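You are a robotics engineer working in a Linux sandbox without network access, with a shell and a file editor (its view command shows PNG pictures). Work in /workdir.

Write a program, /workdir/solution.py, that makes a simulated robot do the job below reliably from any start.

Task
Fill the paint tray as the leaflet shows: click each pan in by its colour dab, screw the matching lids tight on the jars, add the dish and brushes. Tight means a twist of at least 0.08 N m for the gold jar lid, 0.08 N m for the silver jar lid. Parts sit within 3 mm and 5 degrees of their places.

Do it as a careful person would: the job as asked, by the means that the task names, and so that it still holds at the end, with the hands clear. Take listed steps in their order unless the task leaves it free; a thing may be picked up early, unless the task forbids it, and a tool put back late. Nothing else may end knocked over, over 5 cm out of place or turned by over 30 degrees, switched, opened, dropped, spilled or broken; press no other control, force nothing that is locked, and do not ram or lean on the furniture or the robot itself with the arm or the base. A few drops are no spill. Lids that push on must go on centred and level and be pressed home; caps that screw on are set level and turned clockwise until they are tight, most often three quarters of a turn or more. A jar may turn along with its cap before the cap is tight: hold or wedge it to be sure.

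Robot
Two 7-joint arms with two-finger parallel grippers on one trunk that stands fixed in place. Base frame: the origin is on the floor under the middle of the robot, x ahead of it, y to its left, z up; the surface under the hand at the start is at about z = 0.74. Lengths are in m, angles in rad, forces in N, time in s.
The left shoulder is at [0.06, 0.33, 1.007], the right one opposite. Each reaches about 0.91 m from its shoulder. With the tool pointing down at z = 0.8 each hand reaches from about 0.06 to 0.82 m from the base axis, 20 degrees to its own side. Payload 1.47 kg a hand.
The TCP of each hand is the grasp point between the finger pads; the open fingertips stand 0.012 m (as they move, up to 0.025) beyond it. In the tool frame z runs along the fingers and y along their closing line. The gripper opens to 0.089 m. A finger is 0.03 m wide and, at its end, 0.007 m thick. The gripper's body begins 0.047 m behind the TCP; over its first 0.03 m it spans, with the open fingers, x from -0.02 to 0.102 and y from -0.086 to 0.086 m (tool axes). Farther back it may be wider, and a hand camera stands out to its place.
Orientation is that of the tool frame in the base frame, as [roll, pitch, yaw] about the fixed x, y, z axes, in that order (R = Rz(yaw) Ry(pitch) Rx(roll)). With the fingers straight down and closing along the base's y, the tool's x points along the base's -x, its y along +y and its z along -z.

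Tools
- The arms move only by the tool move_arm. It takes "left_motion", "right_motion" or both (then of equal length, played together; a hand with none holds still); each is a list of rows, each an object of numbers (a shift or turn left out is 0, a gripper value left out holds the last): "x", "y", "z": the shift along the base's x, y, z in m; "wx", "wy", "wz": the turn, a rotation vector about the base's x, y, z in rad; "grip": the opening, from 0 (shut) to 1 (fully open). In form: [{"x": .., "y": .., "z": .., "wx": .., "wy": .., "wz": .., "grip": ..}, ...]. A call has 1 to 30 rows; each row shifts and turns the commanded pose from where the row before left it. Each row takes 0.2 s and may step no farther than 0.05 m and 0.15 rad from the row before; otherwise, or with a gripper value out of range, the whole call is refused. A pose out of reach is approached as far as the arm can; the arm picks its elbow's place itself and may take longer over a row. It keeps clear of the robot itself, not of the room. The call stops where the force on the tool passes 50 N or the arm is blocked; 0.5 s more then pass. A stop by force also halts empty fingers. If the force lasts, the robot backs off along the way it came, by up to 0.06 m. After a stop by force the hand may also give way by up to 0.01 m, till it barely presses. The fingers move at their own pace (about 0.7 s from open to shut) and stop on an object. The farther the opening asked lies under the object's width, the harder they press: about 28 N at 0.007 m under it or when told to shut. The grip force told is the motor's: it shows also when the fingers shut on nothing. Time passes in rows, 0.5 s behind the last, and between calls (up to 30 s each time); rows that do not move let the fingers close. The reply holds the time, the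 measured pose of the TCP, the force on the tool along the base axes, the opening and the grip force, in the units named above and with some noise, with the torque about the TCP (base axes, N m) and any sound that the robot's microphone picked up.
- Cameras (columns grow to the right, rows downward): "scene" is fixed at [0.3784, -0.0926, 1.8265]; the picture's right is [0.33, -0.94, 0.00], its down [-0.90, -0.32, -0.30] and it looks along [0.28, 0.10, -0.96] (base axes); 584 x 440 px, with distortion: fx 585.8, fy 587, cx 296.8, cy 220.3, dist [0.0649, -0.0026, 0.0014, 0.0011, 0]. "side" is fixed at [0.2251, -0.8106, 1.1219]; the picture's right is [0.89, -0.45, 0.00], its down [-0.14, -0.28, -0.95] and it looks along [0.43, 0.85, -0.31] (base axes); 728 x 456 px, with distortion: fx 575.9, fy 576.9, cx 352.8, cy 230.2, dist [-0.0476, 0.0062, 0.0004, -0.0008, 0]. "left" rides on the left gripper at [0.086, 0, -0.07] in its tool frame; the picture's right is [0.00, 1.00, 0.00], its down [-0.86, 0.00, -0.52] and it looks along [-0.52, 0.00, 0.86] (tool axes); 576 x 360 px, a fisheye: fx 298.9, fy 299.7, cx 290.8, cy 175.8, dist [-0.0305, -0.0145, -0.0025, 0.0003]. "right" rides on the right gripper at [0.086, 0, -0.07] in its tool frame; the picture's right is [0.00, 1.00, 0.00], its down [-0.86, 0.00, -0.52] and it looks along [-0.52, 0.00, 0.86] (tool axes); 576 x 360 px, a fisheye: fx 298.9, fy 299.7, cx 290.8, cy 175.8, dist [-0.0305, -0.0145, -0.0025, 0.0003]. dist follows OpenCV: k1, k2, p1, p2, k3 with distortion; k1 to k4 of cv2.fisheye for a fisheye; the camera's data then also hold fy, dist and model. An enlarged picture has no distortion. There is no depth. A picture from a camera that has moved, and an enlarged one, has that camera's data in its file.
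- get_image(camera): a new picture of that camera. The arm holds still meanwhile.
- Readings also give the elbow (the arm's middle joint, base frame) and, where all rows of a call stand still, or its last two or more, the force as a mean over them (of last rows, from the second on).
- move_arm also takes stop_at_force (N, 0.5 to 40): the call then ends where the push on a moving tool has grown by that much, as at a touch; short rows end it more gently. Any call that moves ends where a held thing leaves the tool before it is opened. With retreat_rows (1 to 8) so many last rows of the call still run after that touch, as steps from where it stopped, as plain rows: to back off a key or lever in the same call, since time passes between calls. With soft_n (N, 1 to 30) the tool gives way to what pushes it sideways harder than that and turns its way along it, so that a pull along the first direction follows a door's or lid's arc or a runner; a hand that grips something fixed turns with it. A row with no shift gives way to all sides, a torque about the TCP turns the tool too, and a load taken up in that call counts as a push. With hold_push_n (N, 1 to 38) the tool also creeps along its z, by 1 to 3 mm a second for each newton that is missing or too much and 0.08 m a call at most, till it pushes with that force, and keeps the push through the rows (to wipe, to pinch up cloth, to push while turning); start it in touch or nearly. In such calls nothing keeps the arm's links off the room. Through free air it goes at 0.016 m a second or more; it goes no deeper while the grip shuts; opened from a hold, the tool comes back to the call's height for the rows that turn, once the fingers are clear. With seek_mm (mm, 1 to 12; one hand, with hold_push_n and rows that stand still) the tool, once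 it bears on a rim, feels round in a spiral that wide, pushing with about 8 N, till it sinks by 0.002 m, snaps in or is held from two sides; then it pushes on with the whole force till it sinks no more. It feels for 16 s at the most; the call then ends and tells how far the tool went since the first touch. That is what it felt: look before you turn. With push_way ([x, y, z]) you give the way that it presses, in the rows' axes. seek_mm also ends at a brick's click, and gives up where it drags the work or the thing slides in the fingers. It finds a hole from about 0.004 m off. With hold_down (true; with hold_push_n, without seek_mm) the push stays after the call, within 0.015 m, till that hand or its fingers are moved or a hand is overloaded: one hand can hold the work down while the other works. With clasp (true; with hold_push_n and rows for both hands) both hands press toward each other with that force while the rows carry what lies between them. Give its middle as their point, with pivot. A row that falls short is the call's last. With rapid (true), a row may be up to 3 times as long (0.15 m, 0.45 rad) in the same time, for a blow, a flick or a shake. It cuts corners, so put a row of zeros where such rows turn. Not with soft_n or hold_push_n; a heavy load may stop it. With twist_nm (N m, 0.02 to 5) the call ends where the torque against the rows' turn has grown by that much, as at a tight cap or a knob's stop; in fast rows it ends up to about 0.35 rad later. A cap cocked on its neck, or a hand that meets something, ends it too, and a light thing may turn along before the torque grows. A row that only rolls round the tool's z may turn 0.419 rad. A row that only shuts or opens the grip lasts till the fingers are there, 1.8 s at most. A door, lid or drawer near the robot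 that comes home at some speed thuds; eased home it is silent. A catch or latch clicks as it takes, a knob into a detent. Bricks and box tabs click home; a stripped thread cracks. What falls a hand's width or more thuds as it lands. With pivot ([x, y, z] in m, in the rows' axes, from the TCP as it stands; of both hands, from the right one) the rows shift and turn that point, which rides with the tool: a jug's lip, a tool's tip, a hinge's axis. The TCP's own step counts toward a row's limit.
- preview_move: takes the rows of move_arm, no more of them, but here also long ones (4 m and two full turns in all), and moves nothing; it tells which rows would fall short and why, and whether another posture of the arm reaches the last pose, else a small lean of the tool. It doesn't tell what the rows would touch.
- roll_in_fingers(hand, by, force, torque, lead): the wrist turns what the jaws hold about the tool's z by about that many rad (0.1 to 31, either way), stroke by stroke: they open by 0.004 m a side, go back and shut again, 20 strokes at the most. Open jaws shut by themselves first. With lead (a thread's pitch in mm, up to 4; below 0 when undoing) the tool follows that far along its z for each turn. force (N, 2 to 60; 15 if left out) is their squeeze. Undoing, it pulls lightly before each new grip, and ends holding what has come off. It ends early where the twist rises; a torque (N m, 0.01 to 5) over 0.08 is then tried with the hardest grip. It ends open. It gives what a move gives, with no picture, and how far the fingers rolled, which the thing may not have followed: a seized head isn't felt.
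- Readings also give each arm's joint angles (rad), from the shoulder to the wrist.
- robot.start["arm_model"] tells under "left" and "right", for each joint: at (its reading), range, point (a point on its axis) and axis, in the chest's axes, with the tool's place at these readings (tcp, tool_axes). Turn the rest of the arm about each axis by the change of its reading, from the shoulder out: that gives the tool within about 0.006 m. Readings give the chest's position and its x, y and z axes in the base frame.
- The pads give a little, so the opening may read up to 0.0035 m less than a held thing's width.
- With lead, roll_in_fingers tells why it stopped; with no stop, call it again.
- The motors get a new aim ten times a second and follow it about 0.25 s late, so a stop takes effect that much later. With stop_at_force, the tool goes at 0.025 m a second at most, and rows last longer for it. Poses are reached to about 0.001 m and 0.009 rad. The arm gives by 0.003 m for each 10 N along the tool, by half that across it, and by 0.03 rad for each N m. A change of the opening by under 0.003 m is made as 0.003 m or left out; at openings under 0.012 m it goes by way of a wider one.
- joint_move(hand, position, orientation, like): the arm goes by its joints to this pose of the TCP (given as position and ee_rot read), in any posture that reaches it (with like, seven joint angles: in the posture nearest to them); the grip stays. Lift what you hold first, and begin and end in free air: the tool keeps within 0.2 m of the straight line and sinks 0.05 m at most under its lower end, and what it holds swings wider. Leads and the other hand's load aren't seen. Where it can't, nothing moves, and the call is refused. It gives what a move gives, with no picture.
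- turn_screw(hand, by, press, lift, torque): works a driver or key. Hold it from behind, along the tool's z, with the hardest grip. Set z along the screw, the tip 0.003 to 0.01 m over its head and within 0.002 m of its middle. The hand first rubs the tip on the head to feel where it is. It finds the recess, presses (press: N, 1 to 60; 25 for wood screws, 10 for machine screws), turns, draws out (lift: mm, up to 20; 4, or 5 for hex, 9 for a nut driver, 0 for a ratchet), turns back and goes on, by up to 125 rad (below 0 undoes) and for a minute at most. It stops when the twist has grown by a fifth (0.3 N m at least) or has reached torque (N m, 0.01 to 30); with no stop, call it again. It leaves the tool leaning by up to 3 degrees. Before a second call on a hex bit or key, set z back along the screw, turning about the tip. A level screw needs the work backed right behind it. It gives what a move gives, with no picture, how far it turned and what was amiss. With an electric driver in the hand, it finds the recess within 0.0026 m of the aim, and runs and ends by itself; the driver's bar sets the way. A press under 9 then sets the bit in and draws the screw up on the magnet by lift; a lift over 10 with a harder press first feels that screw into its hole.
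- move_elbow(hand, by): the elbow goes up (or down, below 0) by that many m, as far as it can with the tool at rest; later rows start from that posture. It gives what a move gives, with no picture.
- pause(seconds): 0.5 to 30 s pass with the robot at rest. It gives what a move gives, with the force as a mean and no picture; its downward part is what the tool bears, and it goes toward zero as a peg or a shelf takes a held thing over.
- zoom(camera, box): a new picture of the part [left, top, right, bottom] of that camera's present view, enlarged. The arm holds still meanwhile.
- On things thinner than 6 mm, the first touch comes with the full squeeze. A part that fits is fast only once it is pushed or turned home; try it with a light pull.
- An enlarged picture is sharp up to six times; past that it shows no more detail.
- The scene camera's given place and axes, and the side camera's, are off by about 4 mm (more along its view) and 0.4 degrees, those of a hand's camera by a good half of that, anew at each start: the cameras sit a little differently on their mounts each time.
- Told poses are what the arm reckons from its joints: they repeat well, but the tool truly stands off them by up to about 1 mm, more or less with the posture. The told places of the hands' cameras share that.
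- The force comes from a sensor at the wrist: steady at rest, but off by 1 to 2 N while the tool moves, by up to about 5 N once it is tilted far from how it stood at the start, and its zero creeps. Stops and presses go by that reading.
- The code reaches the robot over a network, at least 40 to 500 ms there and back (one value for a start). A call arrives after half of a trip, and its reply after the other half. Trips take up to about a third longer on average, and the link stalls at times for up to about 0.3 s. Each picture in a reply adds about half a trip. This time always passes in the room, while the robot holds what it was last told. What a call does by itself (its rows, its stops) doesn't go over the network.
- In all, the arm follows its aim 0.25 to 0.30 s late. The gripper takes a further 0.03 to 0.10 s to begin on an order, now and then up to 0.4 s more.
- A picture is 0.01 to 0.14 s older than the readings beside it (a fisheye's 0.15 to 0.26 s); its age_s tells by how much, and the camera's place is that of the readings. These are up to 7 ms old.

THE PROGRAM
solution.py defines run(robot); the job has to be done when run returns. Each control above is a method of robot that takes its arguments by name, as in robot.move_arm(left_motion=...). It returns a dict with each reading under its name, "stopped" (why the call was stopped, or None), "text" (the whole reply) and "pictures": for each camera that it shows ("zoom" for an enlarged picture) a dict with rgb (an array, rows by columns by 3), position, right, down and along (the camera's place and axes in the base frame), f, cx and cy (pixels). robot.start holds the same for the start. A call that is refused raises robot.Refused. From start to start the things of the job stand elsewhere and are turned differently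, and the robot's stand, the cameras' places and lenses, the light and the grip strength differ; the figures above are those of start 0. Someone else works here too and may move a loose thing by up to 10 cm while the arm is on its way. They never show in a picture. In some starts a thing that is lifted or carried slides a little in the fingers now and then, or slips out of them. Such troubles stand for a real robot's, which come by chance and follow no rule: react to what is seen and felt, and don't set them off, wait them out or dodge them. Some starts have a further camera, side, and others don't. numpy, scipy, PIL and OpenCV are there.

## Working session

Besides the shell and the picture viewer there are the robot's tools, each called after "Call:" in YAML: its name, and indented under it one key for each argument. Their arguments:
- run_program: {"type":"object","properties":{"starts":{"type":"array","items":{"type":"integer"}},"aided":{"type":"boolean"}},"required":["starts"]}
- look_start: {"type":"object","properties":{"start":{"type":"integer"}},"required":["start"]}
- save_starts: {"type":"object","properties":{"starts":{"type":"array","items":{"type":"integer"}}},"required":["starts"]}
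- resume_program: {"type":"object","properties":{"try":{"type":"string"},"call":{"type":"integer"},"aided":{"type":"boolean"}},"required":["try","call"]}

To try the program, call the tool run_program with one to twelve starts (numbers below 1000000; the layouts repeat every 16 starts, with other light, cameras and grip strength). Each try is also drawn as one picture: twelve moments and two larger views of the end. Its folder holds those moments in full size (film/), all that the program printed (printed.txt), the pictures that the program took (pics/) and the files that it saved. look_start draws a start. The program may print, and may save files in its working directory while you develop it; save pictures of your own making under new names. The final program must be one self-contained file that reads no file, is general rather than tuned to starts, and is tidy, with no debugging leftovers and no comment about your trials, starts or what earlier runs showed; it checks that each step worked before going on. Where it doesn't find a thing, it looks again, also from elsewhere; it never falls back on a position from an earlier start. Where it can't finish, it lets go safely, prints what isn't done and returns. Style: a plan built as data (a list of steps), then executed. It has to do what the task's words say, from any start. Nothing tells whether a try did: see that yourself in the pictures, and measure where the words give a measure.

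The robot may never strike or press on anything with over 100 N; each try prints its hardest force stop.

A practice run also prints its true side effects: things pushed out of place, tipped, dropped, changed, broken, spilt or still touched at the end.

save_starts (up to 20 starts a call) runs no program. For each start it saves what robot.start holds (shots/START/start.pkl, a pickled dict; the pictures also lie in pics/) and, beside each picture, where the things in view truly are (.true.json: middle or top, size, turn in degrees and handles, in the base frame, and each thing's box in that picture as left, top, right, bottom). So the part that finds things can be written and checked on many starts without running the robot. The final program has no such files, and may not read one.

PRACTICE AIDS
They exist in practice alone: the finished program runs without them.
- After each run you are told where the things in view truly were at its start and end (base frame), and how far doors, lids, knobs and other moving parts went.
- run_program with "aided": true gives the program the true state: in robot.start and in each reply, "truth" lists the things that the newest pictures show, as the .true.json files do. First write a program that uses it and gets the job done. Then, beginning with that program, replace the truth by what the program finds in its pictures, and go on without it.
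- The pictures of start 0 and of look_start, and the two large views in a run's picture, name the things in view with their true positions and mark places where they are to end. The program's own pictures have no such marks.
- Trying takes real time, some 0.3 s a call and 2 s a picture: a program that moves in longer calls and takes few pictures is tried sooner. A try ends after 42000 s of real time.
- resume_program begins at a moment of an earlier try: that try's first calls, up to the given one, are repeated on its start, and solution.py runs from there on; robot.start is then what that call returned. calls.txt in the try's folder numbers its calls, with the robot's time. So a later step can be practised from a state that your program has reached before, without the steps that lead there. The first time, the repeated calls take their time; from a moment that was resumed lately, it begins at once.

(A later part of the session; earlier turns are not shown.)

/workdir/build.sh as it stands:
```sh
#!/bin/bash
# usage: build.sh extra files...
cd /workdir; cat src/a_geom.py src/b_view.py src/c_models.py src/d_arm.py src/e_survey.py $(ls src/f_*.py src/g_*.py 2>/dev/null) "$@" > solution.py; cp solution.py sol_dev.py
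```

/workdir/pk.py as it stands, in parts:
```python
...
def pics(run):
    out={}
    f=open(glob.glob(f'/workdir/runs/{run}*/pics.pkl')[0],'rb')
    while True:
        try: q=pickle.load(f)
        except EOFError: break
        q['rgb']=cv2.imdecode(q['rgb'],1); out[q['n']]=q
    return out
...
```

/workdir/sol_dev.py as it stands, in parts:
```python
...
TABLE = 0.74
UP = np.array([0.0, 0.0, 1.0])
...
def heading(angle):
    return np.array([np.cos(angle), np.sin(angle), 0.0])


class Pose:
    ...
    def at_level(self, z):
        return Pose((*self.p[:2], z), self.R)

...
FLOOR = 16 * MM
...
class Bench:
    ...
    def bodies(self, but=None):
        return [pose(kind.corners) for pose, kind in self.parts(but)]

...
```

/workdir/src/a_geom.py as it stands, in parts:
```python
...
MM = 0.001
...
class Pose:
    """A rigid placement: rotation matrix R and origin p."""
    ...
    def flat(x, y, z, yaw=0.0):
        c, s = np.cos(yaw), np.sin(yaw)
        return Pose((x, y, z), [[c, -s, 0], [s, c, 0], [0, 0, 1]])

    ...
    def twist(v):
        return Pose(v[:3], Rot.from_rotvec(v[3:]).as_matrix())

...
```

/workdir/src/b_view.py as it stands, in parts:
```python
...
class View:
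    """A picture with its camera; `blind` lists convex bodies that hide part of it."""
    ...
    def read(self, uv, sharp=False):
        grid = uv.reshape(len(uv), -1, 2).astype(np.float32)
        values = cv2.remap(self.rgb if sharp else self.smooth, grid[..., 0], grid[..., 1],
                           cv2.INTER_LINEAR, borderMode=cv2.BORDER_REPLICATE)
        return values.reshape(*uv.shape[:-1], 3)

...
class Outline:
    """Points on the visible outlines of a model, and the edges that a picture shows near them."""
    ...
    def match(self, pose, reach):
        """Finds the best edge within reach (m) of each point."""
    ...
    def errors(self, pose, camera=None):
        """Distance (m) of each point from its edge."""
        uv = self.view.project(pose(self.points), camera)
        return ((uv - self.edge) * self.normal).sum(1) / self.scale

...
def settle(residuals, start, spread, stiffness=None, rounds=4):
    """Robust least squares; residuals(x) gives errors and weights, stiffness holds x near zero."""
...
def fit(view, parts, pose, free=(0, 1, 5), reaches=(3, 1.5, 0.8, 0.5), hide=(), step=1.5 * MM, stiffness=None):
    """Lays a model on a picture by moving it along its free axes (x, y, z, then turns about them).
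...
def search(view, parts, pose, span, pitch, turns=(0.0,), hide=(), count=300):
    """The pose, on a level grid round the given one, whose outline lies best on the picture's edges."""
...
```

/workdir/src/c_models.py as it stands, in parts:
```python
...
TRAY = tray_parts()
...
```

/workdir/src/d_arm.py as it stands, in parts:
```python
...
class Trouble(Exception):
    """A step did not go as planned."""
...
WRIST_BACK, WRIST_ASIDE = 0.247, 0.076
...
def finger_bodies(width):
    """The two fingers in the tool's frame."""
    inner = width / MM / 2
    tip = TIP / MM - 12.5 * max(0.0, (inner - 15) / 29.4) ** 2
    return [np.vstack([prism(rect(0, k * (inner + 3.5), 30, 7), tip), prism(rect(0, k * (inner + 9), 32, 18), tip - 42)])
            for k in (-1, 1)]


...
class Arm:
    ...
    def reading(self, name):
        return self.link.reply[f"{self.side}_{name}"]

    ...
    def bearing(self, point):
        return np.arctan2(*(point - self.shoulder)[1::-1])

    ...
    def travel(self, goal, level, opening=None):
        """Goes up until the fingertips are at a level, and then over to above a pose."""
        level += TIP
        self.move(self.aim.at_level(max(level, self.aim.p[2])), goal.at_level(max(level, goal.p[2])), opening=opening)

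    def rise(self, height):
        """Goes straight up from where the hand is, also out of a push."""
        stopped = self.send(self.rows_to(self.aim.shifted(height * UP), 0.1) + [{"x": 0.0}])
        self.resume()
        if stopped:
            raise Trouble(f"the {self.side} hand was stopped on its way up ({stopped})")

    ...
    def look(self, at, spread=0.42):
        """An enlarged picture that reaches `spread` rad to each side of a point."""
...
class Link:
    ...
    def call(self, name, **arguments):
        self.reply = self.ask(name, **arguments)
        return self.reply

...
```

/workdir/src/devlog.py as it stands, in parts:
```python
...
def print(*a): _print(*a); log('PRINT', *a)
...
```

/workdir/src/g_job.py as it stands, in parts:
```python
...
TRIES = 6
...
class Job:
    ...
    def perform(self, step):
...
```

```bash
cd /workdir && cat src/g_job.py src/devlog.py
```

```text
# ---------------------------------------------------------------- the work

TRIES = 6
CLICK_FORCE = 34
LID_TORQUE, LID_PITCH = 0.18, 3.0
LID_START = 4.4 * MM  # how far a lid stands above its seat before it is turned
Load = namedtuple("Load", "step arm grip held")  # held: the part's pose in the tool's frame


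def fit_in_hand(view, arm, kind, held, free):
    """Fits a held part along some of the tool's axes; returns its pose in the tool's frame and its support."""
    parts = [Part(part.corners @ held.R.T, part.group, weight=part.weight) for part in kind.parts]
    pose, support = fit(view, parts, arm.pose * Pose(held.p), free, (2.5, 1.2, 0.6), step=0.6 * MM)
    return arm.pose.inv() * pose * Pose(R=held.R), support


class Job:
    """Carries out a plan, step by step."""

    def __init__(self, robot, plan):
        self.link = Link(robot)
        self.arms = [Arm(self.link, side) for side in ("left", "right")]
        self.plan, self.bench = plan, Bench(plan, self.arms)
        self.busy = set(self.arms)  # the arms that are over the table
        self.load = None
        self.known = False  # whether the bench is as last surveyed

    # -- getting about

    def park(self, arm):
        if arm in self.busy:
            side = np.sign(arm.shoulder[1])
            arm.travel(tool_pose([0.22, 0.52 * side, 1.05], -0.5 * side), TABLE + 0.12)
            self.busy.remove(arm)

    def bring(self, arm, goal, level, opening=None):
        """Takes a hand to above a pose, once the other is out of its way."""
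        for other in self.arms:
            if other is not arm:
                self.park(other)
        self.busy.add(arm)
        arm.travel(goal, level, opening)

    def carry(self, goal):
        """Takes the load to above a pose of the tool, just clear of everything."""
        step, arm, grip, _ = self.load
        self.bring(arm, goal, self.bench.clear_level() + grip.hold(TIP * UP)[2])

    # -- looking

    def survey(self):
        """Finds the tray and the loose parts, with the scene camera and, for what that misses, with the hands'."""
        bench = self.bench
        for arm in self.arms:
            self.park(arm)
        self.known, bench.lying = False, {}
        for arm in (None, *self.arms):
            try:
                tray, lying, fixtures = bench.take_in(self.overlook(arm))
            except Trouble:
                continue
            if not self.known:
                bench.tray, self.known = tray, True
            shift = bench.tray * tray.inv()
            bench.lying = {**{name: shift * pose for name, pose in lying.items()}, **bench.lying}
            bench.fixtures = {**bench.fixtures, **{name: Solid(shift(body)) for name, body in fixtures.items()}}
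            if len(bench.lying) + len(bench.placed) == len(self.plan):
                break
        if not self.known:
            raise Trouble("the tray was not found")
        self.known = False
        self.align()
        self.known = True

    def overlook(self, arm):
        if arm is None:
            return overview(self.link, "scene", 8)
        self.bring(arm, tool_pose([0.6, 0.75 * arm.shoulder[1], 1.1], 0.0, (0, -0.45, 0)), 1.0, JAWS)
        return overview(self.link, arm.side, 4, arm.mount or Pose())

    def view_tray(self, arm, roll, height, span):
        """Looks at the tray with the hand rolled; returns the view and the tray's pose in it."""
        bench = self.bench
        for back in np.arange(0.03, 0.4, 0.02):
            spot = bench.tray.p - back * heading(arm.bearing(bench.tray.p))
            tool = tool_pose((*spot[:2], TABLE + height), arm.bearing(spot) + roll)
            if arm.reaches(tool, 0.02) and bench.room(tool(hand_points(JAWS))) > 0.02:
                break
        self.bring(arm, tool, TABLE + height, JAWS)
        if arm.aim.p[2] > tool.p[2] + MM:
            arm.move(tool)
        view = arm.look((bench.tray.p + spot) / 2, 0.6)
        return view, self.find_tray_near(view, span)

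    def find_tray_near(self, view, span, hide=()):
        hide = [*self.bench.bodies(), *hide]
        pose = search(view, TRAY, self.bench.tray, span, max(MM, span / 12), hide=hide)[0]
        pose, support = fit(view, TRAY, pose, reaches=(4, 2.5, 1.2, 0.6), hide=hide)
        if support < 0.55:
            raise Trouble("the tray is not where it was")
        return pose

    def align(self):
        """Moves the survey's findings to where a hand's camera sees the tray."""
        bench, seen = self.bench, self.bench.tray
        arms = sorted(self.arms, key=lambda arm: np.linalg.norm(arm.shoulder - seen.p))
        for arm in arms[::-1]:
            if arm.mount is None:
                self.calibrate(arm)
            elif arm is arms[0]:
                bench.tray = self.view_tray(arm, 0.0, 0.14, 0.024)[1]
        shift = bench.tray * seen.inv()
        bench.lying = {name: shift * pose for name, pose in bench.lying.items()}
        bench.fixtures = {name: Solid(shift(solid.corners)) for name, solid in bench.fixtures.items()}

    def calibrate(self, arm):
        """Finds how a hand's camera sits on its mount, from views of the tray with the hand turned."""
        bench, outlines = self.bench, []
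        for roll, height in ((0.0, 0.16), (2.2, 0.085), (0.8, 0.11), (-0.8, 0.085), (-2.2, 0.1)):
            view, pose = self.view_tray(arm, roll, height, 0.012 if outlines else 0.024)
            if not outlines:
                bench.tray = pose
            pose = fit(view, TRAY, pose, (0, 1, 2, 5), (2, 1), bench.bodies())[0]
            pose = fit(view, TRAY, pose, range(6), (0.8, 0.5), bench.bodies())[0]
            outlines.append(Outline(view, TRAY, pose, bench.bodies()))
            outlines[-1].match(pose, 0.4 * MM)

        def residuals(x):
            tray, mount = bench.tray * Pose.flat(x[6], x[7], 0, x[8]), Pose.twist(x[:6])
            return (np.concatenate([outline.errors(tray, outline.view.told * mount) for outline in outlines]),
                    np.concatenate([outline.strength for outline in outlines]))

        x = np.zeros(9)
        for spread in (10, 2, 0.4):
            x = settle(residuals, x, spread * MM)
        if np.percentile(np.abs(residuals(x)[0]), 70) > 0.6 * MM:
            raise Trouble("the views of the tray do not agree")
        arm.mount, bench.tray = Pose.twist(x[:6]), bench.tray * Pose.flat(x[6], x[7], 0, x[8])

    def locate(self, arm, step):
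        """The exact pose of a loose part under a hand."""
        kind, guess = step.kind, self.bench.lying[step.name]
        view = arm.look(guess.p, 0.6 if kind is BRUSH else 0.42)
        turns = np.radians([-8, -4, 0, 4, 8]) if 5 in kind.free else [0.0]
        pose = search(view, kind.parts, guess, 14 * MM, MM, turns, count=120)[0]
        pose, support = fit(view, kind.parts, pose, kind.free, (2, 1.2, 0.6), step=0.7 * MM)
        if support < 0.45:
            raise Trouble(f"the {step.name} is not where it was")
        self.bench.lying[step.name] = pose
        return pose

    def sits_right(self, view, step, within):
        """Whether a view shows a part in its place."""
        place = self.bench.tray * step.place
        hide = [body for body in self.bench.bodies(step) if body[:, 2].max() > place.p[2] + step.kind.size[2] - MM]
        pose, support = fit(view, step.kind.parts, place, step.kind.free, (2.5, 1.2, 0.7), hide, 0.7 * MM)
        error = place.inv() * pose
        return support > 0.4 and np.linalg.norm(error.p) < within and abs(error.yaw) < np.radians(4)

    # -- handling

    def take(self, step, arm, grip):
        """Picks a part up and measures how it sits between the fingers."""
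        bench, kind = self.bench, step.kind
        tool = bench.lying[step.name] * grip.spin * grip.hold
        level = max(bench.clear_level() + 15 * MM * np.sin(tool.lean), tool(TIP * UP)[2] + 0.03)
        self.bring(arm, tool, level, grip.width + 2 * SLACK)
        if arm.aim.p[2] > level + TIP + 0.01:
            arm.move(tool.at_level(level + TIP))
        pose = self.locate(arm, step) * grip.spin
        tool = pose * grip.hold
        arm.move(tool.at_level(arm.aim.p[2]))
        if arm.feel(tool, 4):
            raise Trouble(f"a finger met something at the {step.name}")
        width = arm.jaws(0)
        if abs(width - grip.width) > 2.5 * MM:
            raise Trouble(f"the fingers did not close on the {step.name} as they should")
        held = Pose(arm.pose.inv()(pose.p) * [1, 0, 1], grip.hold.R.T)
        held = fit_in_hand(arm.look(pose.p), arm, kind, held, (0,))[0]
        self.load = Load(step, arm, grip, held)
        del bench.lying[step.name]

    def let_go(self, slack):
        """Opens the fingers and lifts them clear."""
        step, arm, grip, held = self.load
        pose = arm.pose * held
        arm.jaws(grip.width + 2 * slack)
        self.load = None
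        arm.rise(step.kind.size[2] + 0.02)
        return pose

    def set_down(self, spot):
        """Puts the load on the table."""
        step, arm, grip, held = self.load
        tool = spot * grip.hold
        self.carry(tool)
        arm.feel(tool.shifted(0.012 * UP), 4) or arm.feel(tool.shifted(-4 * MM * UP), 3, 0.01)
        if arm.pose.p[2] > tool.p[2] + 0.012:
            raise Trouble(f"something is in the way of the {step.name}")
        pose = self.let_go(SLACK)
        self.bench.lying[step.name] = Pose.flat(*pose.p[:2], TABLE, pose.yaw)

    def relay(self, step):
        """Moves a part to where an arm can take it to its place."""
        bench = self.bench
        start = bench.lying[step.name]
        ways = list(bench.ways_to_take(step, start))
        if not ways:
            raise Trouble(f"no hand can get at the {step.name}")
        _, arm, grip = min(ways, key=lambda way: way[0])
        spot = bench.free_spot(step, arm, grip, start.p)
        self.take(step, arm, grip)
        self.set_down(spot)

    def slide_tray(self):
        """Draws the tray nearer by its wall."""
        bench = self.bench
        shift = bench.tray_shift()

        def cost(way):
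            arm, hold = way
            tool = bench.tray * hold
            strain = sum(bench.strain(arm, tool.shifted(k * shift), 0.017, None, False) for k in (0, 1))
            return strain + 10 * abs(np.cross(tool.p - bench.tray.p, shift)[2]) / np.linalg.norm(shift)

        arm, hold = way = min(((arm, hold) for arm in self.arms for hold in WALL_GRIPS), key=cost)
        if cost(way) == np.inf:
            raise Trouble("no hand can get at the tray's wall")
        self.bring(arm, bench.tray * hold, bench.clear_level() + 0.02, 0.017)
        arm.move((bench.tray * hold).at_level(bench.clear_level() + 0.02 + TIP))
        bench.tray = self.find_tray_near(arm.look((bench.tray * hold)(TIP * UP), 0.6), 8 * MM)
        arm.move((bench.tray * hold).at_level(arm.aim.p[2]))
        if arm.feel(bench.tray * hold, 4) or abs(arm.jaws(0) - 7 * MM) > 2.5 * MM:
            raise Trouble("the fingers did not get hold of the tray's wall")
        arm.feel(arm.aim.shifted(shift * (1 + 3 * MM / np.linalg.norm(shift))), 25)
        arm.jaws(0.017)
        arm.rise(0.05)
        self.known = False

    def aim_load(self, place):
        """Looks at the load and the tray; returns the tool's pose that has the load in its place."""
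        step, arm, grip, held = self.load
        view = arm.look((arm.pose(held.p) + (self.bench.tray * place).p) / 2, 0.6 if step.kind is BRUSH else 0.5)
        now, support = fit_in_hand(view, arm, step.kind, held, (0, 4))
        slid = now * Pose(-held.R.T @ held.p, held.R.T)
        if support < 0.4 or abs(now.p[0] - held.p[0]) > 0.8 * MM or slid.lean > 0.08:
            raise Trouble(f"the {step.name} has slid in the fingers")
        self.bench.tray = self.find_tray_near(view, 6 * MM, [(arm.pose * held)(step.kind.corners)])
        return self.bench.tray * place * held.inv()

    def lower(self, place, rest, force):
        """Lets the load down into its place, where it should come to rest at a height over its seat."""
        step, arm, grip, _ = self.load
        for _ in range(3):
            goal = self.aim_load(place)
            above = goal.shifted((rest + (12 if step.kind in (JAR, BRUSH) else 6) * MM) * UP)
            arm.move(above.at_level(arm.aim.p[2]))
            if not arm.feel(above, 4):
                miss = (above.p - arm.pose.p) * [1, 1, 0]
                if np.linalg.norm(miss) > 0.4 * MM:
                    arm.move(arm.aim.shifted(0.7 * miss))
                arm.feel(arm.aim.at_level(goal.p[2] + rest - 4 * MM), force, 0.01)
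            height = arm.pose.p[2] - goal.p[2]
            if height < rest + 2.2 * MM:
                return height
            arm.rise(0.015)
        raise Trouble(f"the {step.name} does not go into its place")

    # -- the actions of the plan

    def click(self, place):
        step, arm, grip, _ = self.load
        self.lower(place, 1.3 * MM, 3)
        reply = self.link.call("move_arm", **{f"{arm.side}_motion": [{"x": 0.0}] * 5}, hold_push_n=CLICK_FORCE, seek_mm=2)
        self.let_go(3.5 * MM)
        if "snap" not in reply["text"]:
            raise Trouble(f"the {step.name} did not click")

    def seat(self, place):
        self.lower(place, 0.0, 6)
        self.let_go(4 * MM)

    def screw(self, place):
        step, arm, grip, _ = self.load
        self.lower(place, LID_START, 3)
        turned = 0.0
        while turned < 20:
            reply = self.link.call("roll_in_fingers", hand=arm.side, by=12.0, force=25, torque=LID_TORQUE, lead=LID_PITCH)
            turned += reply["fingers rolled"]
            if reply["stopped"]:
                break
        arm.resume()
        self.let_go(SLACK)
        if "torque asked for" not in str(reply["stopped"]) or turned < 4:
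            raise Trouble(f"the {step.name} did not run tight")

    # -- carrying out the plan

    def perform(self, step):
        bench = self.bench
        if not self.known or step.name not in bench.lying:
            self.survey()
        if not bench.workable(bench.tray, 0.0):
            self.slide_tray()
            self.survey()
        if step.name not in bench.lying:
            raise Trouble(f"the {step.name} was not found")
        way = bench.direct_way(step, bench.lying[step.name])
        if way is None:
            self.relay(step)
            way = bench.direct_way(step, bench.lying[step.name])
        if way is None:
            raise Trouble(f"no hand can bring the {step.name} to its place")
        arm, grip, place = way
        self.take(step, arm, grip)
        self.carry(bench.tray * place * grip.hold)
        getattr(self, step.action)(place)
        bench.placed.add(step.name)
        view = arm.look((bench.tray * place).p, 0.6)
        bench.tray = self.find_tray_near(view, 6 * MM)
        if not self.sits_right(view, step, 2.5 * MM):
            bench.placed.remove(step.name)
            raise Trouble(f"the {step.name} does not sit right")

    def recover(self):
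        """Frees the hands after a trouble, so that the table can be surveyed anew."""
        self.known = False
        if self.load and self.load.arm.width < self.load.grip.width / 2:
            self.load = None
        for arm in self.busy:
            if not self.load:
                arm.jaws(arm.width + 2 * SLACK)
            arm.rise(0.03)
        if self.load:
            step, arm, grip, _ = self.load
            self.set_down(self.bench.free_spot(step, arm, grip, arm.pose.p, onward=False))

    def attempt(self, step):
        for _ in range(TRIES):
            try:
                return self.perform(step)
            except Trouble as trouble:
                print(f"{step.name}: {trouble}")
            try:
                self.recover()
            except Trouble as trouble:
                print(f"{step.name}: {trouble}")

    def execute(self):
        for step in self.plan:
            self.attempt(step)
        for arm in self.arms:
            self.park(arm)
        print("not done:", [step.name for step in self.plan if step.name not in self.bench.placed])


def run(robot):
    Job(robot, make_plan()).execute()


import pickle, time, functools
_LOG = open('log.txt', 'w'); _PICS = []
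def log(*a): _print(*a, file=_LOG, flush=True)
_print = print
def print(*a): _print(*a); log('PRINT', *a)
_call = Link.call; _picture = Link.picture; _N = [0]
def _c(self, name, **k):
    _N[0] += 1
    try: r = _call(self, name, **k)
    except Trouble as e: log('REFUSED', e); raise
    h = 'left' if 'left_motion' in k or k.get('hand') == 'left' else 'right'
    extra = [l for l in r['text'].split('\n') if not l.startswith(('left_', 'right_', 'clock', 'chest', 'left joints', 'right joints', 'stops so far', 'truth'))]
    log('  c%d %.1f %s %s n=%d %s' % (_N[0], r['clock'], name[:4], h[0], len(k.get(h + '_motion', [])), ' '.join('%s=%s' % (a[:5], b) for a, b in k.items() if 'motion' not in a and a != 'hand')),
        r[h + '_position'], np.round(np.r_[yaw_and_lean(Rot.from_euler('xyz', r[h + '_ee_rot']).as_matrix())[0], Pose(R=Rot.from_euler('xyz', r[h + '_ee_rot']).as_matrix()).lean], 3), 'F', r[h + '_ft_force'], 'w', r[h + '_gripper_width'], r[h + '_grip_force'], 'j7 %.1f el %.2f' % (r[h + '_joint angles'][6], r[h + '_elbow'][2]), *[e.replace('the force on the tool changed by as much as was asked','FORCE').replace("; the commanded pose now lies on the row's line, as far along as the tool got",'').replace('stopped in row','stop') for e in extra])
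    return r
def _p(self, camera, box=None):
    _N[0] += 1
    p = _picture(self, camera, box); log('  c%d pic %s' % (_N[0], camera))
    q = dict(p); q['cam'] = camera; q['state'] = {k: v for k, v in self.reply.items() if k not in ('pictures', 'text', 'arm_model')}
    q['rgb'] = cv2.imencode('.jpg', np.ascontiguousarray(p['rgb']), [1, 95])[1]; q['n'] = _N[0]; q['mounts'] = {a.side: (a.mount.p, a.mount.R) for a in _JOB[0].arms if a.mount} if _JOB else {}
    with open('pics.pkl', 'ab') as f: pickle.dump(q, f)
    return p
Link.call = _c; Link.picture = _p
_JOB = []
def _fmt(x):
    if isinstance(x, Pose): return '<%.1f %.1f %.1f|%.1f %.1f>' % (*(x.p / MM), np.degrees(x.yaw), np.degrees(x.lean))
    if isinstance(x, Step): return x.name
    if isinstance(x, Arm): return x.side
    if isinstance(x, Grip): return 'grip%s' % _fmt(x.hold)
    if isinstance(x, (float, np.floating)): return '%.4f' % x
    if isinstance(x, (bool, np.bool_, int, str)): return str(x)
    if isinstance(x, tuple) and len(x) < 5: return '(' + ' '.join(filter(None, map(_fmt, x))) + ')'
    if isinstance(x, np.ndarray) and x.size < 4: return str(x.round(4))
    return ''
def _trace(owner, name, before=False):
    f = owner[name] if isinstance(owner, dict) else getattr(owner, name)
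    def g(*a, **k):
        if a and isinstance(a[0], Job): _JOB[:] = [a[0]]
        if before: log(name.upper(), *filter(None, map(_fmt, a)))
        t = time.time(); r = f(*a, **k)
        if not before: log(name, *filter(None, map(_fmt, a[:2])), '->', _fmt(r), '[%.0fs]' % (time.time() - t) if time.time() - t > 8 else '')
        return r
    if isinstance(owner, dict): owner[name] = g
    else: setattr(owner, name, g)
for _n in ('perform', 'survey', 'take', 'relay', 'set_down', 'recover', 'slide_tray'): _trace(Job, _n, True)
for _n in ('lower', 'sits_right'): _trace(Job, _n)
for _n in ('free_spot', 'tray_shift'): _trace(Bench, _n)
_trace(globals(), 'fit_in_hand')
_fit = fit; _DEPTH = [0]
def fit(view, parts, pose, *a, **k):
    r = _fit(view, parts, pose, *a, **k)
    import sys
    who = sys._getframe(1).f_code.co_name
    if who in ('find_tray_near', 'locate', 'sits_right', 'find_tray'): log('   fit', who, _fmt(r[0]), 'moved', _fmt(pose.inv() * r[0]) if who == 'sits_right' else '', '%.2f' % r[1])
    return r
_cal = Job.calibrate
def _calibrate(self, arm): _cal(self, arm); log('mount', arm.side, _fmt(arm.mount), 'tray', _fmt(self.bench.tray))
Job.calibrate = _calibrate
```

```bash
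cd /workdir && head -80 runs/016_start0/log.txt; cat pk.py; cat src/exp2.py; ls runs; ls runs/016_start0
```

```text
PERFORM white pan
SURVEY
  c1 6.7 move l n=30  [0.2465, 0.4958, 1.0705] [-0.089  0.003] F [-0.3, -0.3, 0.1] w 0.0888 0.1 j7 -0.5 el 1.24
  c2 8.4 move l n=5  [0.2214, 0.5193, 1.075] [-0.501  0.005] F [-0.1, -0.2, 0.3] w 0.0888 0.0 j7 -0.9 el 1.22
  c3 14.3 move r n=26  [0.2191, -0.5206, 1.0738] [0.503 0.005] F [0.1, 0.0, 0.1] w 0.0888 0.1 j7 -1.1 el 1.24
  c4 pic scene
  c5 pic scene
  c6 pic scene
  c7 pic scene
  c8 pic scene
  c9 pic scene
  c10 pic scene
   fit find_tray <604.4 66.7 756.0|-14.0 0.0> moved  0.83
  c11 25.4 move r n=20  [0.5793, 0.0481, 0.9241] [0.628 0.004] F [-0.2, 0.0, 0.0] w 0.0888 0.1 j7 0.1 el 1.20
  c12 pic right
   fit find_tray_near <590.8 62.4 756.0|-14.2 0.0> moved  0.55
  c13 30.6 move r n=18  [0.5672, 0.0436, 0.8488] [2.839e+00 2.000e-03] F [-0.2, -0.1, 0.4] w 0.0888 0.1 j7 -1.9 el 1.18
  c14 pic right
   fit find_tray_near <597.4 61.8 756.0|-14.1 0.0> moved  0.76
  c15 34.9 move r n=13  [0.5671, 0.0432, 0.8743] [1.435 0.002] F [0.1, 0.2, 0.5] w 0.0888 0.0 j7 -0.6 el 1.20
  c16 pic right
   fit find_tray_near <592.9 60.8 756.0|-14.0 0.0> moved  0.70
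  c17 39.6 move r n=14  [0.5673, 0.0435, 0.8491] [-0.169  0.005] F [-0.1, 0.0, 0.2] w 0.0888 0.2 j7 0.9 el 1.20
  c18 pic right
   fit find_tray_near <590.7 65.8 756.0|-13.9 0.0> moved  0.57
  c19 43.5 move r n=12  [0.5675, 0.0428, 0.8641] [-1.564  0.003] F [-0.1, -0.2, 0.2] w 0.0888 0.1 j7 2.2 el 1.21
  c20 pic right
   fit find_tray_near <595.2 67.5 756.0|-14.0 0.0> moved  0.65
mount right <4.2 -3.3 -0.4|2.2 1.1> tray <595.2 62.5 756.0|-16.5 0.0>
  c21 50.9 move r n=28  [0.2203, -0.5214, 1.0741] [0.499 0.002] F [-0.2, -0.1, 0.2] w 0.0888 0.1 j7 -0.7 el 1.19
  c22 55.1 move l n=17  [0.5697, 0.0757, 0.9253] [-0.464  0.005] F [0.0, 0.3, 0.1] w 0.0888 0.0 j7 0.0 el 1.26
  c23 pic left
   fit find_tray_near <593.3 63.5 756.0|-14.1 0.0> moved  0.72
  c24 60.3 move l n=18  [0.5678, 0.0773, 0.8504] [1.736 0.004] F [-0.1, -0.2, -0.2] w 0.0888 0.0 j7 2.1 el 1.25
  c25 pic left
   fit find_tray_near <595.4 63.6 756.0|-14.1 0.0> moved  0.53
PRINT white pan: the tray is not where it was
RECOVER
  c26 61.8 move l n=1  [0.5682, 0.0769, 0.8505] [1.735 0.003] F [0.0, -0.5, -0.2] w 0.0888 0.1 j7 2.1 el 1.25
  c27 63.1 move l n=3  [0.5683, 0.0772, 0.8802] [1.735 0.003] F [-0.2, -0.1, 0.1] w 0.0888 0.1 j7 2.1 el 1.25
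PERFORM white pan
SURVEY
  c28 69.4 move l n=28  [0.2193, 0.5189, 1.0747] [-0.499  0.006] F [-0.1, -0.1, 0.2] w 0.0888 0.1 j7 -0.6 el 1.16
  c29 pic scene
  c30 pic scene
  c31 pic scene
  c32 pic scene
  c33 pic scene
  c34 pic scene
  c35 pic scene
   fit find_tray <604.4 66.7 756.0|-14.0 0.0> moved  0.83
  c36 80.5 move l n=17  [0.5766, 0.0796, 0.9245] [-0.452  0.003] F [0.2, -0.4, 0.3] w 0.0888 0.1 j7 -0.2 el 1.25
  c37 pic left
   fit find_tray_near <593.0 63.8 756.0|-14.0 0.0> moved  0.77
  c38 86.5 move l n=18  [0.5654, 0.0771, 0.8498] [1.735 0.005] F [-0.2, 0.0, -0.2] w 0.0888 0.1 j7 1.8 el 1.22
  c39 pic left
   fit find_tray_near <595.1 63.8 756.0|-14.1 0.0> moved  0.37
PRINT white pan: the tray is not where it was
RECOVER
  c40 88.1 move l n=1  [0.5654, 0.0771, 0.8498] [1.735 0.005] F [-0.2, -0.1, 0.1] w 0.0888 0.1 j7 1.8 el 1.22
  c41 89.4 move l n=3  [0.5656, 0.0764, 0.8794] [1.733 0.005] F [0.1, 0.3, -0.3] w 0.0888 0.0 j7 1.8 el 1.23
PERFORM white pan
SURVEY
  c42 95.7 move l n=28  [0.2193, 0.5205, 1.0749] [-0.496  0.003] F [0.1, -0.3, 0.4] w 0.0888 0.0 j7 -0.1 el 1.07
  c43 pic scene
  c44 pic scene
  c45 pic scene
  c46 pic scene
  c47 pic scene
  c48 pic scene
  c49 pic scene
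   fit find_tray <604.4 66.7 756.0|-14.0 0.0> moved  0.83
  c50 106.2 move l n=17  [0.5767, 0.08, 0.9248] [-0.447  0.002] F [-0.1, -0.2, 0.2] w 0.0888 0.1 j7 0.5 el 1.18
  c51 pic left
   fit find_tray_near <593.0 64.1 756.0|-14.0 0.0> moved  0.76
  c52 111.3 move l n=18  [0.5659, 0.0789, 0.8492] [1.738 0.006] F [-0.1, -0.3, -0.1] w 0.0888 0.2 j7 2.6 el 1.21
  c53 pic left
   fit find_tray_near <595.1 63.7 756.0|-14.2 0.0> moved  0.43
PRINT white pan: the tray is not where it was
RECOVER
import pickle,cv2,numpy as np,glob
def pics(run):
    out={}
    f=open(glob.glob(f'/workdir/runs/{run}*/pics.pkl')[0],'rb')
    while True:
        try: q=pickle.load(f)
        except EOFError: break
        q['rgb']=cv2.imdecode(q['rgb'],1); out[q['n']]=q
    return out
if __name__=='__main__':
    import sys; from mont import mont
    p=pics(sys.argv[1]); ns=[int(a) for a in sys.argv[4:]] or list(p)
    ims=[]
    for n in ns:
        im=np.ascontiguousarray(p[n]['rgb'][:,:,::-1]); cv2.putText(im,str(n),(5,25),0,0.9,(0,255,255),2); ims.append(im)
    mont(ims,'v/a.png',int(sys.argv[2]),float(sys.argv[3]))
def run(robot):
    try: run2(robot)
    except Trouble as e: log('TROUBLE', e)
def run2(robot):
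    link = Link(robot); L, R = Arm(link, 'left'), Arm(link, 'right')
    L.move(tool_pose([0.22, 0.52, 1.05], -0.5))
    tray = Pose.flat(0.5942, 0.0635, 0.756, -0.245)
    views = []
    for (a, b, z, roll) in [(0.06, 0.0, 0.815, 2.2), (0.02, 0.0, 0.85, 0.7), (0.06, -0.03, 0.815, -0.8), (0.0, 0.0, 0.83, -2.3)]:
        p = tray([a, b, 0]); p[2] = z
        R.move(tool_pose(p, R.bearing(p) + roll)); v = R.look()
        g, sc = search(v, TRAY, tray, 10 * MM, MM); g, sup = fit(v, TRAY, g, free=(0, 1, 2, 5)); g, sup = fit(v, TRAY, g, free=range(6), reaches=(.8, .5))
        o = Outline(v, TRAY, g); o.match(g, 0.4 * MM); views.append(o); log(g.p, sc, sup)
    def res(x):
        return np.concatenate([o.errors(tray * Pose.flat(x[6], x[7], 0, x[8]), o.view.told * Pose.twist(x[:6])) for o in views]), np.concatenate([o.strength for o in views])
    x = np.zeros(9)
    for sp in (10, 2, 0.4): x = settle(res, x, sp * MM)
    log(x, np.median(np.abs(res(x)[0]))); R.mount = Pose.twist(x[:6]); tray = tray * Pose.flat(x[6], x[7], 0, x[8])
    def carry(kind, guess, yaw, place, pyaw, opening, above=0.02, z=0.83):
        nonlocal tray
        R.move(R.aim.shifted([0, 0, 0.86 - R.aim.p[2]]), tool_pose(guess.p + 0.09 * UP, yaw), tool_pose(guess.p + (kind.size[2] + 0.015) * UP, yaw), opening=opening)
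        v = R.look([140, 30, 440, 330]); g, sc = search(v, kind.parts, guess, 20 * MM, MM); g, sup = fit(v, kind.parts, g, step=0.7 * MM, free=(0, 1) if kind is LID else (0, 1, 5)); log('part', g.p, g.yaw, sc, sup)
        if sup < 0.5:
            R.move(R.aim.shifted(0.1 * UP)); v = R.look([110, 0, 470, 358]); g, sc = search(v, kind.parts, guess, 100 * MM, 3 * MM, turns=np.radians(np.arange(-30, 31, 6)))
            g, sup = fit(v, kind.parts, g); log('again', g.p, sc, sup)
            R.move(tool_pose(g.p + (kind.size[2] + 0.015) * UP, yaw)); v = R.look([140, 30, 440, 330]); g, sup = fit(v, kind.parts, g, step=0.7 * MM); log('again', g.p, sc, sup)
        if kind is not LID: yaw += wrap(g.yaw - yaw, np.pi / 2)
        R.move(tool_pose(g.p + (kind.size[2] + 0.004) * UP, yaw)); R.feel(tool_pose(g.p + kind.tips * UP, yaw), 4); R.jaws(0)
        held = R.pose.inv() * g; held = held.shifted([0, -held.p[1], 0])
        spot = tray * place
        R.move(R.aim.shifted([0, 0, z + TIP - R.aim.p[2]]), tool_pose([*spot.p[:2], z], tray.yaw + pyaw), tool_pose(spot.p + (above + kind.tips) * UP, tray.yaw + pyaw))
        v = R.look([140, 30, 440, 330]); hide = [(R.pose * held)(kind.corners)] + HIDE
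        t2, sc = search(v, TRAY, tray, 5 * MM, MM, hide=hide); t2, sup = fit(v, TRAY, t2, free=(0, 1, 2, 5), hide=hide); log('tray', np.round((tray.inv() * t2).p / MM, 2), sc, sup)
        tray = Pose.flat(*t2.p[:2], 0.756, t2.yaw)
        spot = t2 * place; c = tool_pose([0, 0, 0], tray.yaw + pyaw); goal = c.shifted(spot.p - (c * held).p)
        def rep(tag): log(tag, np.round(spot.inv()((R.pose * held).p) / MM, 2))
        return goal, rep, v
    HIDE = []
    bar = tray([0.0296, -0.065, 0.004]); y = tray.yaw + np.pi / 2
    R.move(tool_pose(bar + 0.04 * UP, y), opening=0.025); R.move(tool_pose(bar, y)); R.jaws(0)
    R.send(R.rows_to(R.aim.shifted([-0.09, -0.03, 0]), 0.04)); R.jaws(0.025); R.move(R.aim.shifted(0.05 * UP))
    tray = tray.shifted([-0.09, -0.03, 0]); v = R.look(); tray, sc = search(v, TRAY, tray, 10 * MM, MM, turns=np.radians([-4, -2, 0, 2, 4])); tray, sup = fit(v, TRAY, tray); log('tray', tray.p, tray.yaw, sc, sup)
    for name, jar, lid in (('gold', (0.613, -0.283, -38), (.648, -.122)), ('silver', (0.561, -0.186, -102), (.685, -.216))):
        g = Pose.flat(*jar[:2], TABLE, np.radians(jar[2]))
        goal, rep, v = carry(JAR, g, g.yaw + (np.pi / 2 if name == 'silver' else 0), Pose.flat(*np.array(SOCKETS[name]) * MM, 0), 0, 0.055)
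        R.move(goal.shifted(0.013 * UP)); rep('over'); R.feel(goal.shifted(-0.003 * UP), 3, 0.02); rep('touch')
        for f in (10, 20): R.feel(R.aim.shifted(-0.01 * UP), f, 0.01); rep('push')
        R.jaws(0.05); R.move(R.aim.shifted(0.04 * UP)); R.look([140, 30, 440, 330])
        HIDE.append((tray * Pose.flat(*np.array(SOCKETS[name]) * MM, 0))(JAR.corners))
    for name, lid in (('gold', (.648, -.122)), ('silver', (.685, -.216))):
        g = Pose.flat(*lid, TABLE)
        goal, rep, v = carry(LID, g, 0, Pose.flat(*np.array(SOCKETS[name]) * MM, 0.0252), np.pi * 0.8, 0.055, above=0.03)
        j, sup = fit(v, JAR.parts, tray * Pose.flat(*np.array(SOCKETS[name]) * MM, 0), hide=[R.pose(LID.corners + [0, 0, 0.012])]); log('jar', tray.inv()(j.p) / MM, sup)
        R.move(goal.shifted(0.013 * UP)); rep('over'); R.feel(goal.shifted(-0.003 * UP), 3, 0.01); rep('touch'); R.look([140, 30, 440, 330])
        if name == 'gold':
            for k in range(8):
                s = R.send([{'wz': -0.2}] * 2, hold_push_n=4, twist_nm=0.12); rep('turn')
                if s: break
            R.look([140, 30, 440, 330])
        for k in range(3):
            r = link.call('roll_in_fingers', hand='right', by=6.0, force=25, torque=0.15, lead=2.5); rep('roll'); log(r['text']); log({a: b for a, b in r.items() if not a.startswith(('left', 'right', 'chest')) and a not in ('text', 'truth')})
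            R.look([140, 30, 440, 330])
            if r['stopped']: break
        R.resume(); R.jaws(0.05)
        try: R.move(R.aim.shifted(0.03 * UP))
        except Trouble as e: log(e)
        R.look([140, 30, 440, 330])
    g = Pose.flat(0.619, -0.393, TABLE, np.radians(-113 + 180))
    goal, rep, v = carry(DISH, g, g.yaw, Pose.flat(*np.array(DISH_FRAME) * MM, 0), 0, 0.06, z=0.84)
    R.move(goal.shifted(0.008 * UP)); rep('over'); R.feel(goal.shifted(-0.003 * UP), 3, 0.02); rep('touch')
    for f in (10, 20): R.feel(R.aim.shifted(-0.01 * UP), f, 0.01); rep('push')
    R.jaws(0.055); R.move(R.aim.shifted(0.04 * UP)); R.look([140, 30, 440, 330])
002_start0
003_start0
004_start0
005_start0
006_start0
007_start0
008_start0
009_start0
010_start0
011_start0
012_start0
013_start0
014_start0
015_start17
015_start18
015_start19
015_start22
015_start26
015_start28
016_start0
calls.txt
film
film.png
log.txt
pics
pics.pkl
printed.txt
solution.py
```

View /workdir/start0/pics/000_scene.png

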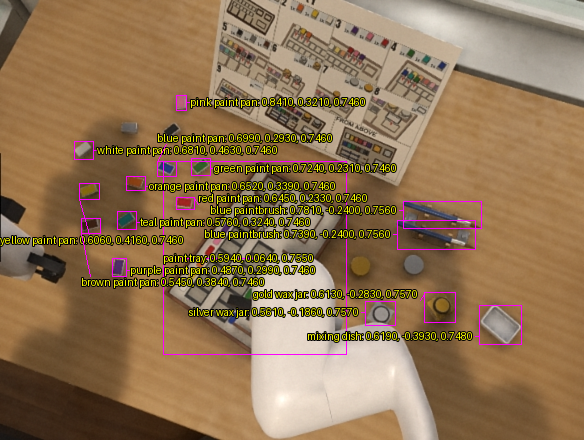

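```bash
cd /workdir && cat > t3.py <<'E'
import sys; sys.path.insert(0,'.')
exec(open('src/a_geom.py').read()+open('src/b_view.py').read()+open('src/c_models.py').read()+open('src/d_arm.py').read())
from pk import pics
import time
P=pics('016')
def view(n,mount=Pose()):
    q=P[n]; s=q['state']; h=q['cam']
    pose=Pose(s[h+'_position'],Rot.from_euler('xyz',s[h+'_ee_rot']).as_matrix())
    return View(q,mount,[pose(b) for b in finger_bodies(s[h+'_gripper_width'])])
tray=Pose.flat(0.594,0.0635,0.756,np.radians(-14))
for ns in ([12,14,16,18,20],[23,25,37,39,51,53]):
    outs=[]
    for n in ns:
        v=view(n); t=time.time()
        g=search(v,TRAY,tray,0.012,MM)[0]; g,s1=fit(v,TRAY,g,(0,1,2,5),(4,2.5,1.2)); g,s2=fit(v,TRAY,g,range(6),(0.8,0.5))
        o=Outline(v,TRAY,g); o.match(g,0.4*MM); outs.append(o); print(n,(g.p/MM).round(1),round(np.degrees(g.lean),2),round(s1,2),round(s2,2),len(o.points),round(time.time()-t,1))
    def res(x):
        return np.concatenate([o.errors(tray*Pose.flat(x[6],x[7],0,x[8]),o.view.told*Pose.twist(x[:6])) for o in outs]),np.concatenate([o.strength for o in outs])
    for st in (0.1,0.3,1,3):
        x=np.zeros(9)
        for sp in (10,2,0.4): x=settle(res,x,sp*MM,[st]*6+[1e-3]*3)
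        print(st,(x*1000).round(2),np.percentile(np.abs(res(x)[0]),70)/MM)
E
python t3.py; grep -n "el " runs/016_start0/log.txt | grep "move l" | awk '{print $(NF-2), $NF}' | head -60 | tr '\n' ';'
```

```text
12 [591.6  62.5 758.1] 0.17 0.85 0.86 3535 0.4
14 [597.   61.7 757.1] 0.14 0.94 0.94 3296 0.4
16 [592.9  60.9 757.1] 0.23 0.9 0.92 3503 0.4
18 [591.4  65.2 757.5] 0.2 0.95 0.95 2922 0.3
20 [595.3  66.6 757.4] 0.2 0.91 0.92 3593 0.4
0.1 [  3.22  -3.34  -0.39  -0.74 -13.29  28.84   1.07  -0.42 -31.96] 0.3071419196063978
0.3 [  1.35  -3.33  -0.44  -0.41  -2.34  10.18   0.5    0.05 -10.17] 0.3104293101737908
1 [ 0.64 -3.29 -0.45 -0.15  1.92  2.37  0.26  0.24 -1.15] 0.31620709897130084
3 [ 0.8  -3.2  -0.41  0.21  1.33  0.84  0.22  0.26  0.06] 0.33468782940943254
23 [592.7  64.1 754.1] 0.28 0.92 0.92 3364 0.3
25 [595.6  63.  754.3] 0.35 0.88 0.89 3311 0.3
37 [592.5  64.2 754.3] 0.33 0.91 0.91 3391 0.3
39 [595.4  63.2 753.9] 0.29 0.88 0.89 3326 0.3
51 [592.5  64.5 754.3] 0.3 0.91 0.91 3397 0.4
53 [595.3  63.2 754.1] 0.32 0.89 0.89 3318 0.3
0.1 [ -1.81   0.38  -2.42   2.71   6.62 -18.16   0.32   1.55  19.45] 0.3553683965999178
0.3 [-0.65  0.36 -2.44  2.89 -0.19 -6.34  0.24  1.17  5.78] 0.3599137596612164
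1 [-0.41  0.22 -2.45  2.36 -2.01 -1.87  0.19  1.04  0.84] 0.36509417840380504
3 [-0.79 -0.15 -2.4   0.82 -0.81 -0.5   0.1   1.01 -0.13] 0.3815780587253835
-0.5 1.24;-0.9 1.22;0.0 1.26;2.1 1.25;2.1 1.25;2.1 1.25;-0.6 1.16;-0.2 1.25;1.8 1.22;1.8 1.22;1.8 1.23;-0.1 1.07;0.5 1.18;2.6 1.21;2.6 1.21;2.6 1.22;-0.1 1.05;0.6 1.16;2.7 1.19;2.7 1.19;2.7 1.20;0.1 1.03;0.6 1.12;2.8 1.13;2.8 1.13;2.8 1.15;0.2 1.00;0.7 1.07;2.9 1.06;2.9 1.06;2.9 1.07;0.5 0.98;0.7 1.04;2.9 1.00;2.9 1.00;2.9 1.01;0.5 0.98;0.7 1.03;2.9 0.99;2.9 0.99;2.9 1.00;0.5 0.98;0.7 1.03;2.9 0.99;2.9 0.99;2.9 1.00;0.6 0.98;0.7 1.04;2.9 0.99;2.9 0.99;2.9 1.01;0.6 0.98;0.7 1.04;2.9 1.00;2.9 1.00;2.9 1.02;0.5 0.98;0.7 1.03;2.9 0.99;2.9 0.99;
```

```bash
cd /workdir && python - <<'E'
import re
p='src/g_job.py'; s=open(p).read()
s=s.replace('''        for back in np.arange(0.03, 0.4, 0.02):
            spot = bench.tray.p - back * heading(arm.bearing(bench.tray.p))
''','''        bearing = arm.bearing(bench.tray.p)
        for back in np.arange(0.0, 0.4, 0.02):
            spot = bench.tray.p - back * heading(bearing) - 0.05 * heading(bearing + roll)
''')
s=s.replace('''        view = arm.look((bench.tray.p + spot) / 2, 0.6)
        return view, self.find_tray_near(view, span)

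    def find_tray_near(self, view, span, hide=()):
        hide = [*self.bench.bodies(), *hide]
        pose = search(view, TRAY, self.bench.tray, span, max(MM, span / 12), hide=hide)[0]
        pose, support = fit(view, TRAY, pose, reaches=(4, 2.5, 1.2, 0.6), hide=hide)
        if support < 0.55:
            raise Trouble("the tray is not where it was")
        return pose
''','''        view = arm.look((bench.tray.p + spot) / 2, 0.6)
        return view, self.find_tray_near(view, span)

    def find_tray_near(self, view, span, hide=()):
        """The tray's exact pose in a view from a hand."""
        hide = [*self.bench.bodies(), *hide]
        pose = search(view, TRAY, self.bench.tray, span, max(MM, span / 12), hide=hide)[0]
        pose, support = fit(view, TRAY, pose, (0, 1, 2, 5), (4, 2.5, 1.2, 0.6), hide)
        if support < 0.55 or abs(pose.p[2] - TABLE - FLOOR) > 9 * MM:
            raise Trouble("the tray is not where it was")
        return fit(view, TRAY, pose.at_level(TABLE + FLOOR), reaches=(2.5, 1.2, 0.6), hide=hide)[0]
''')
s=s.replace("x = settle(residuals, x, spread * MM)\n","x = settle(residuals, x, spread * MM, [0.7] * 6 + [0.0] * 3)\n")
s=s.replace('''        self.busy.add(arm)
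        arm.travel(goal, level, opening)
''','''        self.busy.add(arm)
        arm.travel(goal, level, opening)
        arm.raise_elbow()
''')
s=s.replace('''        for _ in range(TRIES):
            try:
                return self.perform(step)
            except Trouble as trouble:
''','''        for _ in range(min(TRIES, self.patience)):
            try:
                return self.perform(step)
            except Trouble as trouble:
                self.patience -= 1
''')
s=s.replace("TRIES = 6\n","TRIES, PATIENCE = 6, 30  # troubles put up with in one step, and in all\n")
s=s.replace("        self.load = None\n        self.known = False  #","        self.load, self.patience = None, PATIENCE\n        self.known = False  #")
open(p,'w').write(s)
p='src/d_arm.py'; s=open(p).read()
s=s.replace('''    def rise(self, height):''','''    def raise_elbow(self):
        """Brings the elbow back up if it has wandered sideways."""
        across = heading(self.bearing(self.pose(-WRIST_BACK * UP)) + np.pi / 2)
        if abs((self.reading("elbow") - self.shoulder) @ across) > 0.13:
            self.link.call("move_elbow", hand=self.side, by=0.3)

    def rise(self, height):''')
open(p,'w').write(s)
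p='src/devlog.py'; s=open(p).read()
s=s.replace("_JOB = []\n","_JOB = []\nPATIENCE = 3\n")
s=s.replace("el %.2f' % (r[h + '_joint angles'][6], r[h + '_elbow'][2])","el %.2f' % (r[h + '_joint angles'][6], r[h + '_elbow'][2])")
open(p,'w').write(s)
E
./build.sh src/devlog.py && python -c "import solution" ; rm -f log.txt
```

```text
(no output)
```

Call:
run_program:
  starts: [0]

```text
start 0: the program ran to its end; ended at 211 s after 101 calls; force stops 0; side effects: none; picture: runs/017_start0/film.png
truly, at the start (base frame, m): paint tray middle [0.594, 0.064, 0.755], turned -14.0 degrees; gold wax jar middle [0.613, -0.283, 0.757], turned -38.0 degrees; silver wax jar middle [0.561, -0.186, 0.757], turned -102.0 degrees; mixing dish middle [0.619, -0.393, 0.748], turned -113.0 degrees; blue paintbrush middle [0.739, -0.24, 0.756], turned -90.0 degrees; blue paintbrush middle [0.781, -0.24, 0.756], turned -90.0 degrees; white paint pan middle [0.681, 0.463, 0.746], turned 61.0 degrees; yellow paint pan middle [0.606, 0.416, 0.746], turned 44.0 degrees; orange paint pan middle [0.652, 0.339, 0.746], turned 5.0 degrees; red paint pan middle [0.645, 0.233, 0.746], turned 12.0 degrees; pink paint pan middle [0.841, 0.321, 0.746], turned 113.0 degrees; purple paint pan middle [0.487, 0.299, 0.746], turned -77.0 degrees; blue paint pan middle [0.699, 0.293, 0.746], turned 175.0 degrees; teal paint pan middle [0.576, 0.324, 0.746], turned 56.0 degrees; green paint pan middle [0.724, 0.231, 0.746], turned 59.0 degrees; brown paint pan middle [0.545, 0.384, 0.746], turned -144.0 degrees
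truly, at the end (base frame, m): paint tray middle [0.595, 0.064, 0.755], turned -14.0 degrees; gold wax jar middle [0.613, -0.283, 0.757], turned -38.0 degrees; silver wax jar middle [0.561, -0.186, 0.757], turned -102.0 degrees; mixing dish middle [0.619, -0.393, 0.748], turned -113.0 degrees; blue paintbrush middle [0.739, -0.24, 0.756], turned -90.0 degrees; blue paintbrush middle [0.781, -0.24, 0.756], turned -90.0 degrees; white paint pan middle [0.489, 0.141, 0.763], turned -15.0 degrees; yellow paint pan middle [0.606, 0.416, 0.746], turned 44.0 degrees; orange paint pan middle [0.652, 0.339, 0.746], turned 5.0 degrees; red paint pan middle [0.645, 0.233, 0.746], turned 12.0 degrees; pink paint pan middle [0.841, 0.321, 0.746], turned 113.0 degrees; purple paint pan middle [0.487, 0.299, 0.746], turned -77.0 degrees; blue paint pan middle [0.699, 0.293, 0.746], turned 175.0 degrees; teal paint pan middle [0.576, 0.324, 0.746], turned 56.0 degrees; green paint pan middle [0.724, 0.231, 0.746], turned 59.0 degrees; brown paint pan middle [0.545, 0.384, 0.746], turned -144.0 degrees
white pan: the white pan did not click
white pan: the white pan was not found
white pan: the white pan was not found
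not done: ['white pan', 'yellow pan', 'orange pan', 'red pan', 'pink pan', 'purple pan', 'blue pan', 'teal pan', 'green pan', 'brown pan', 'grey pan', 'black pan', 'gold jar', 'silver jar', 'gold lid', 'silver lid', 'dish', 'first brush', 'second brush']
```

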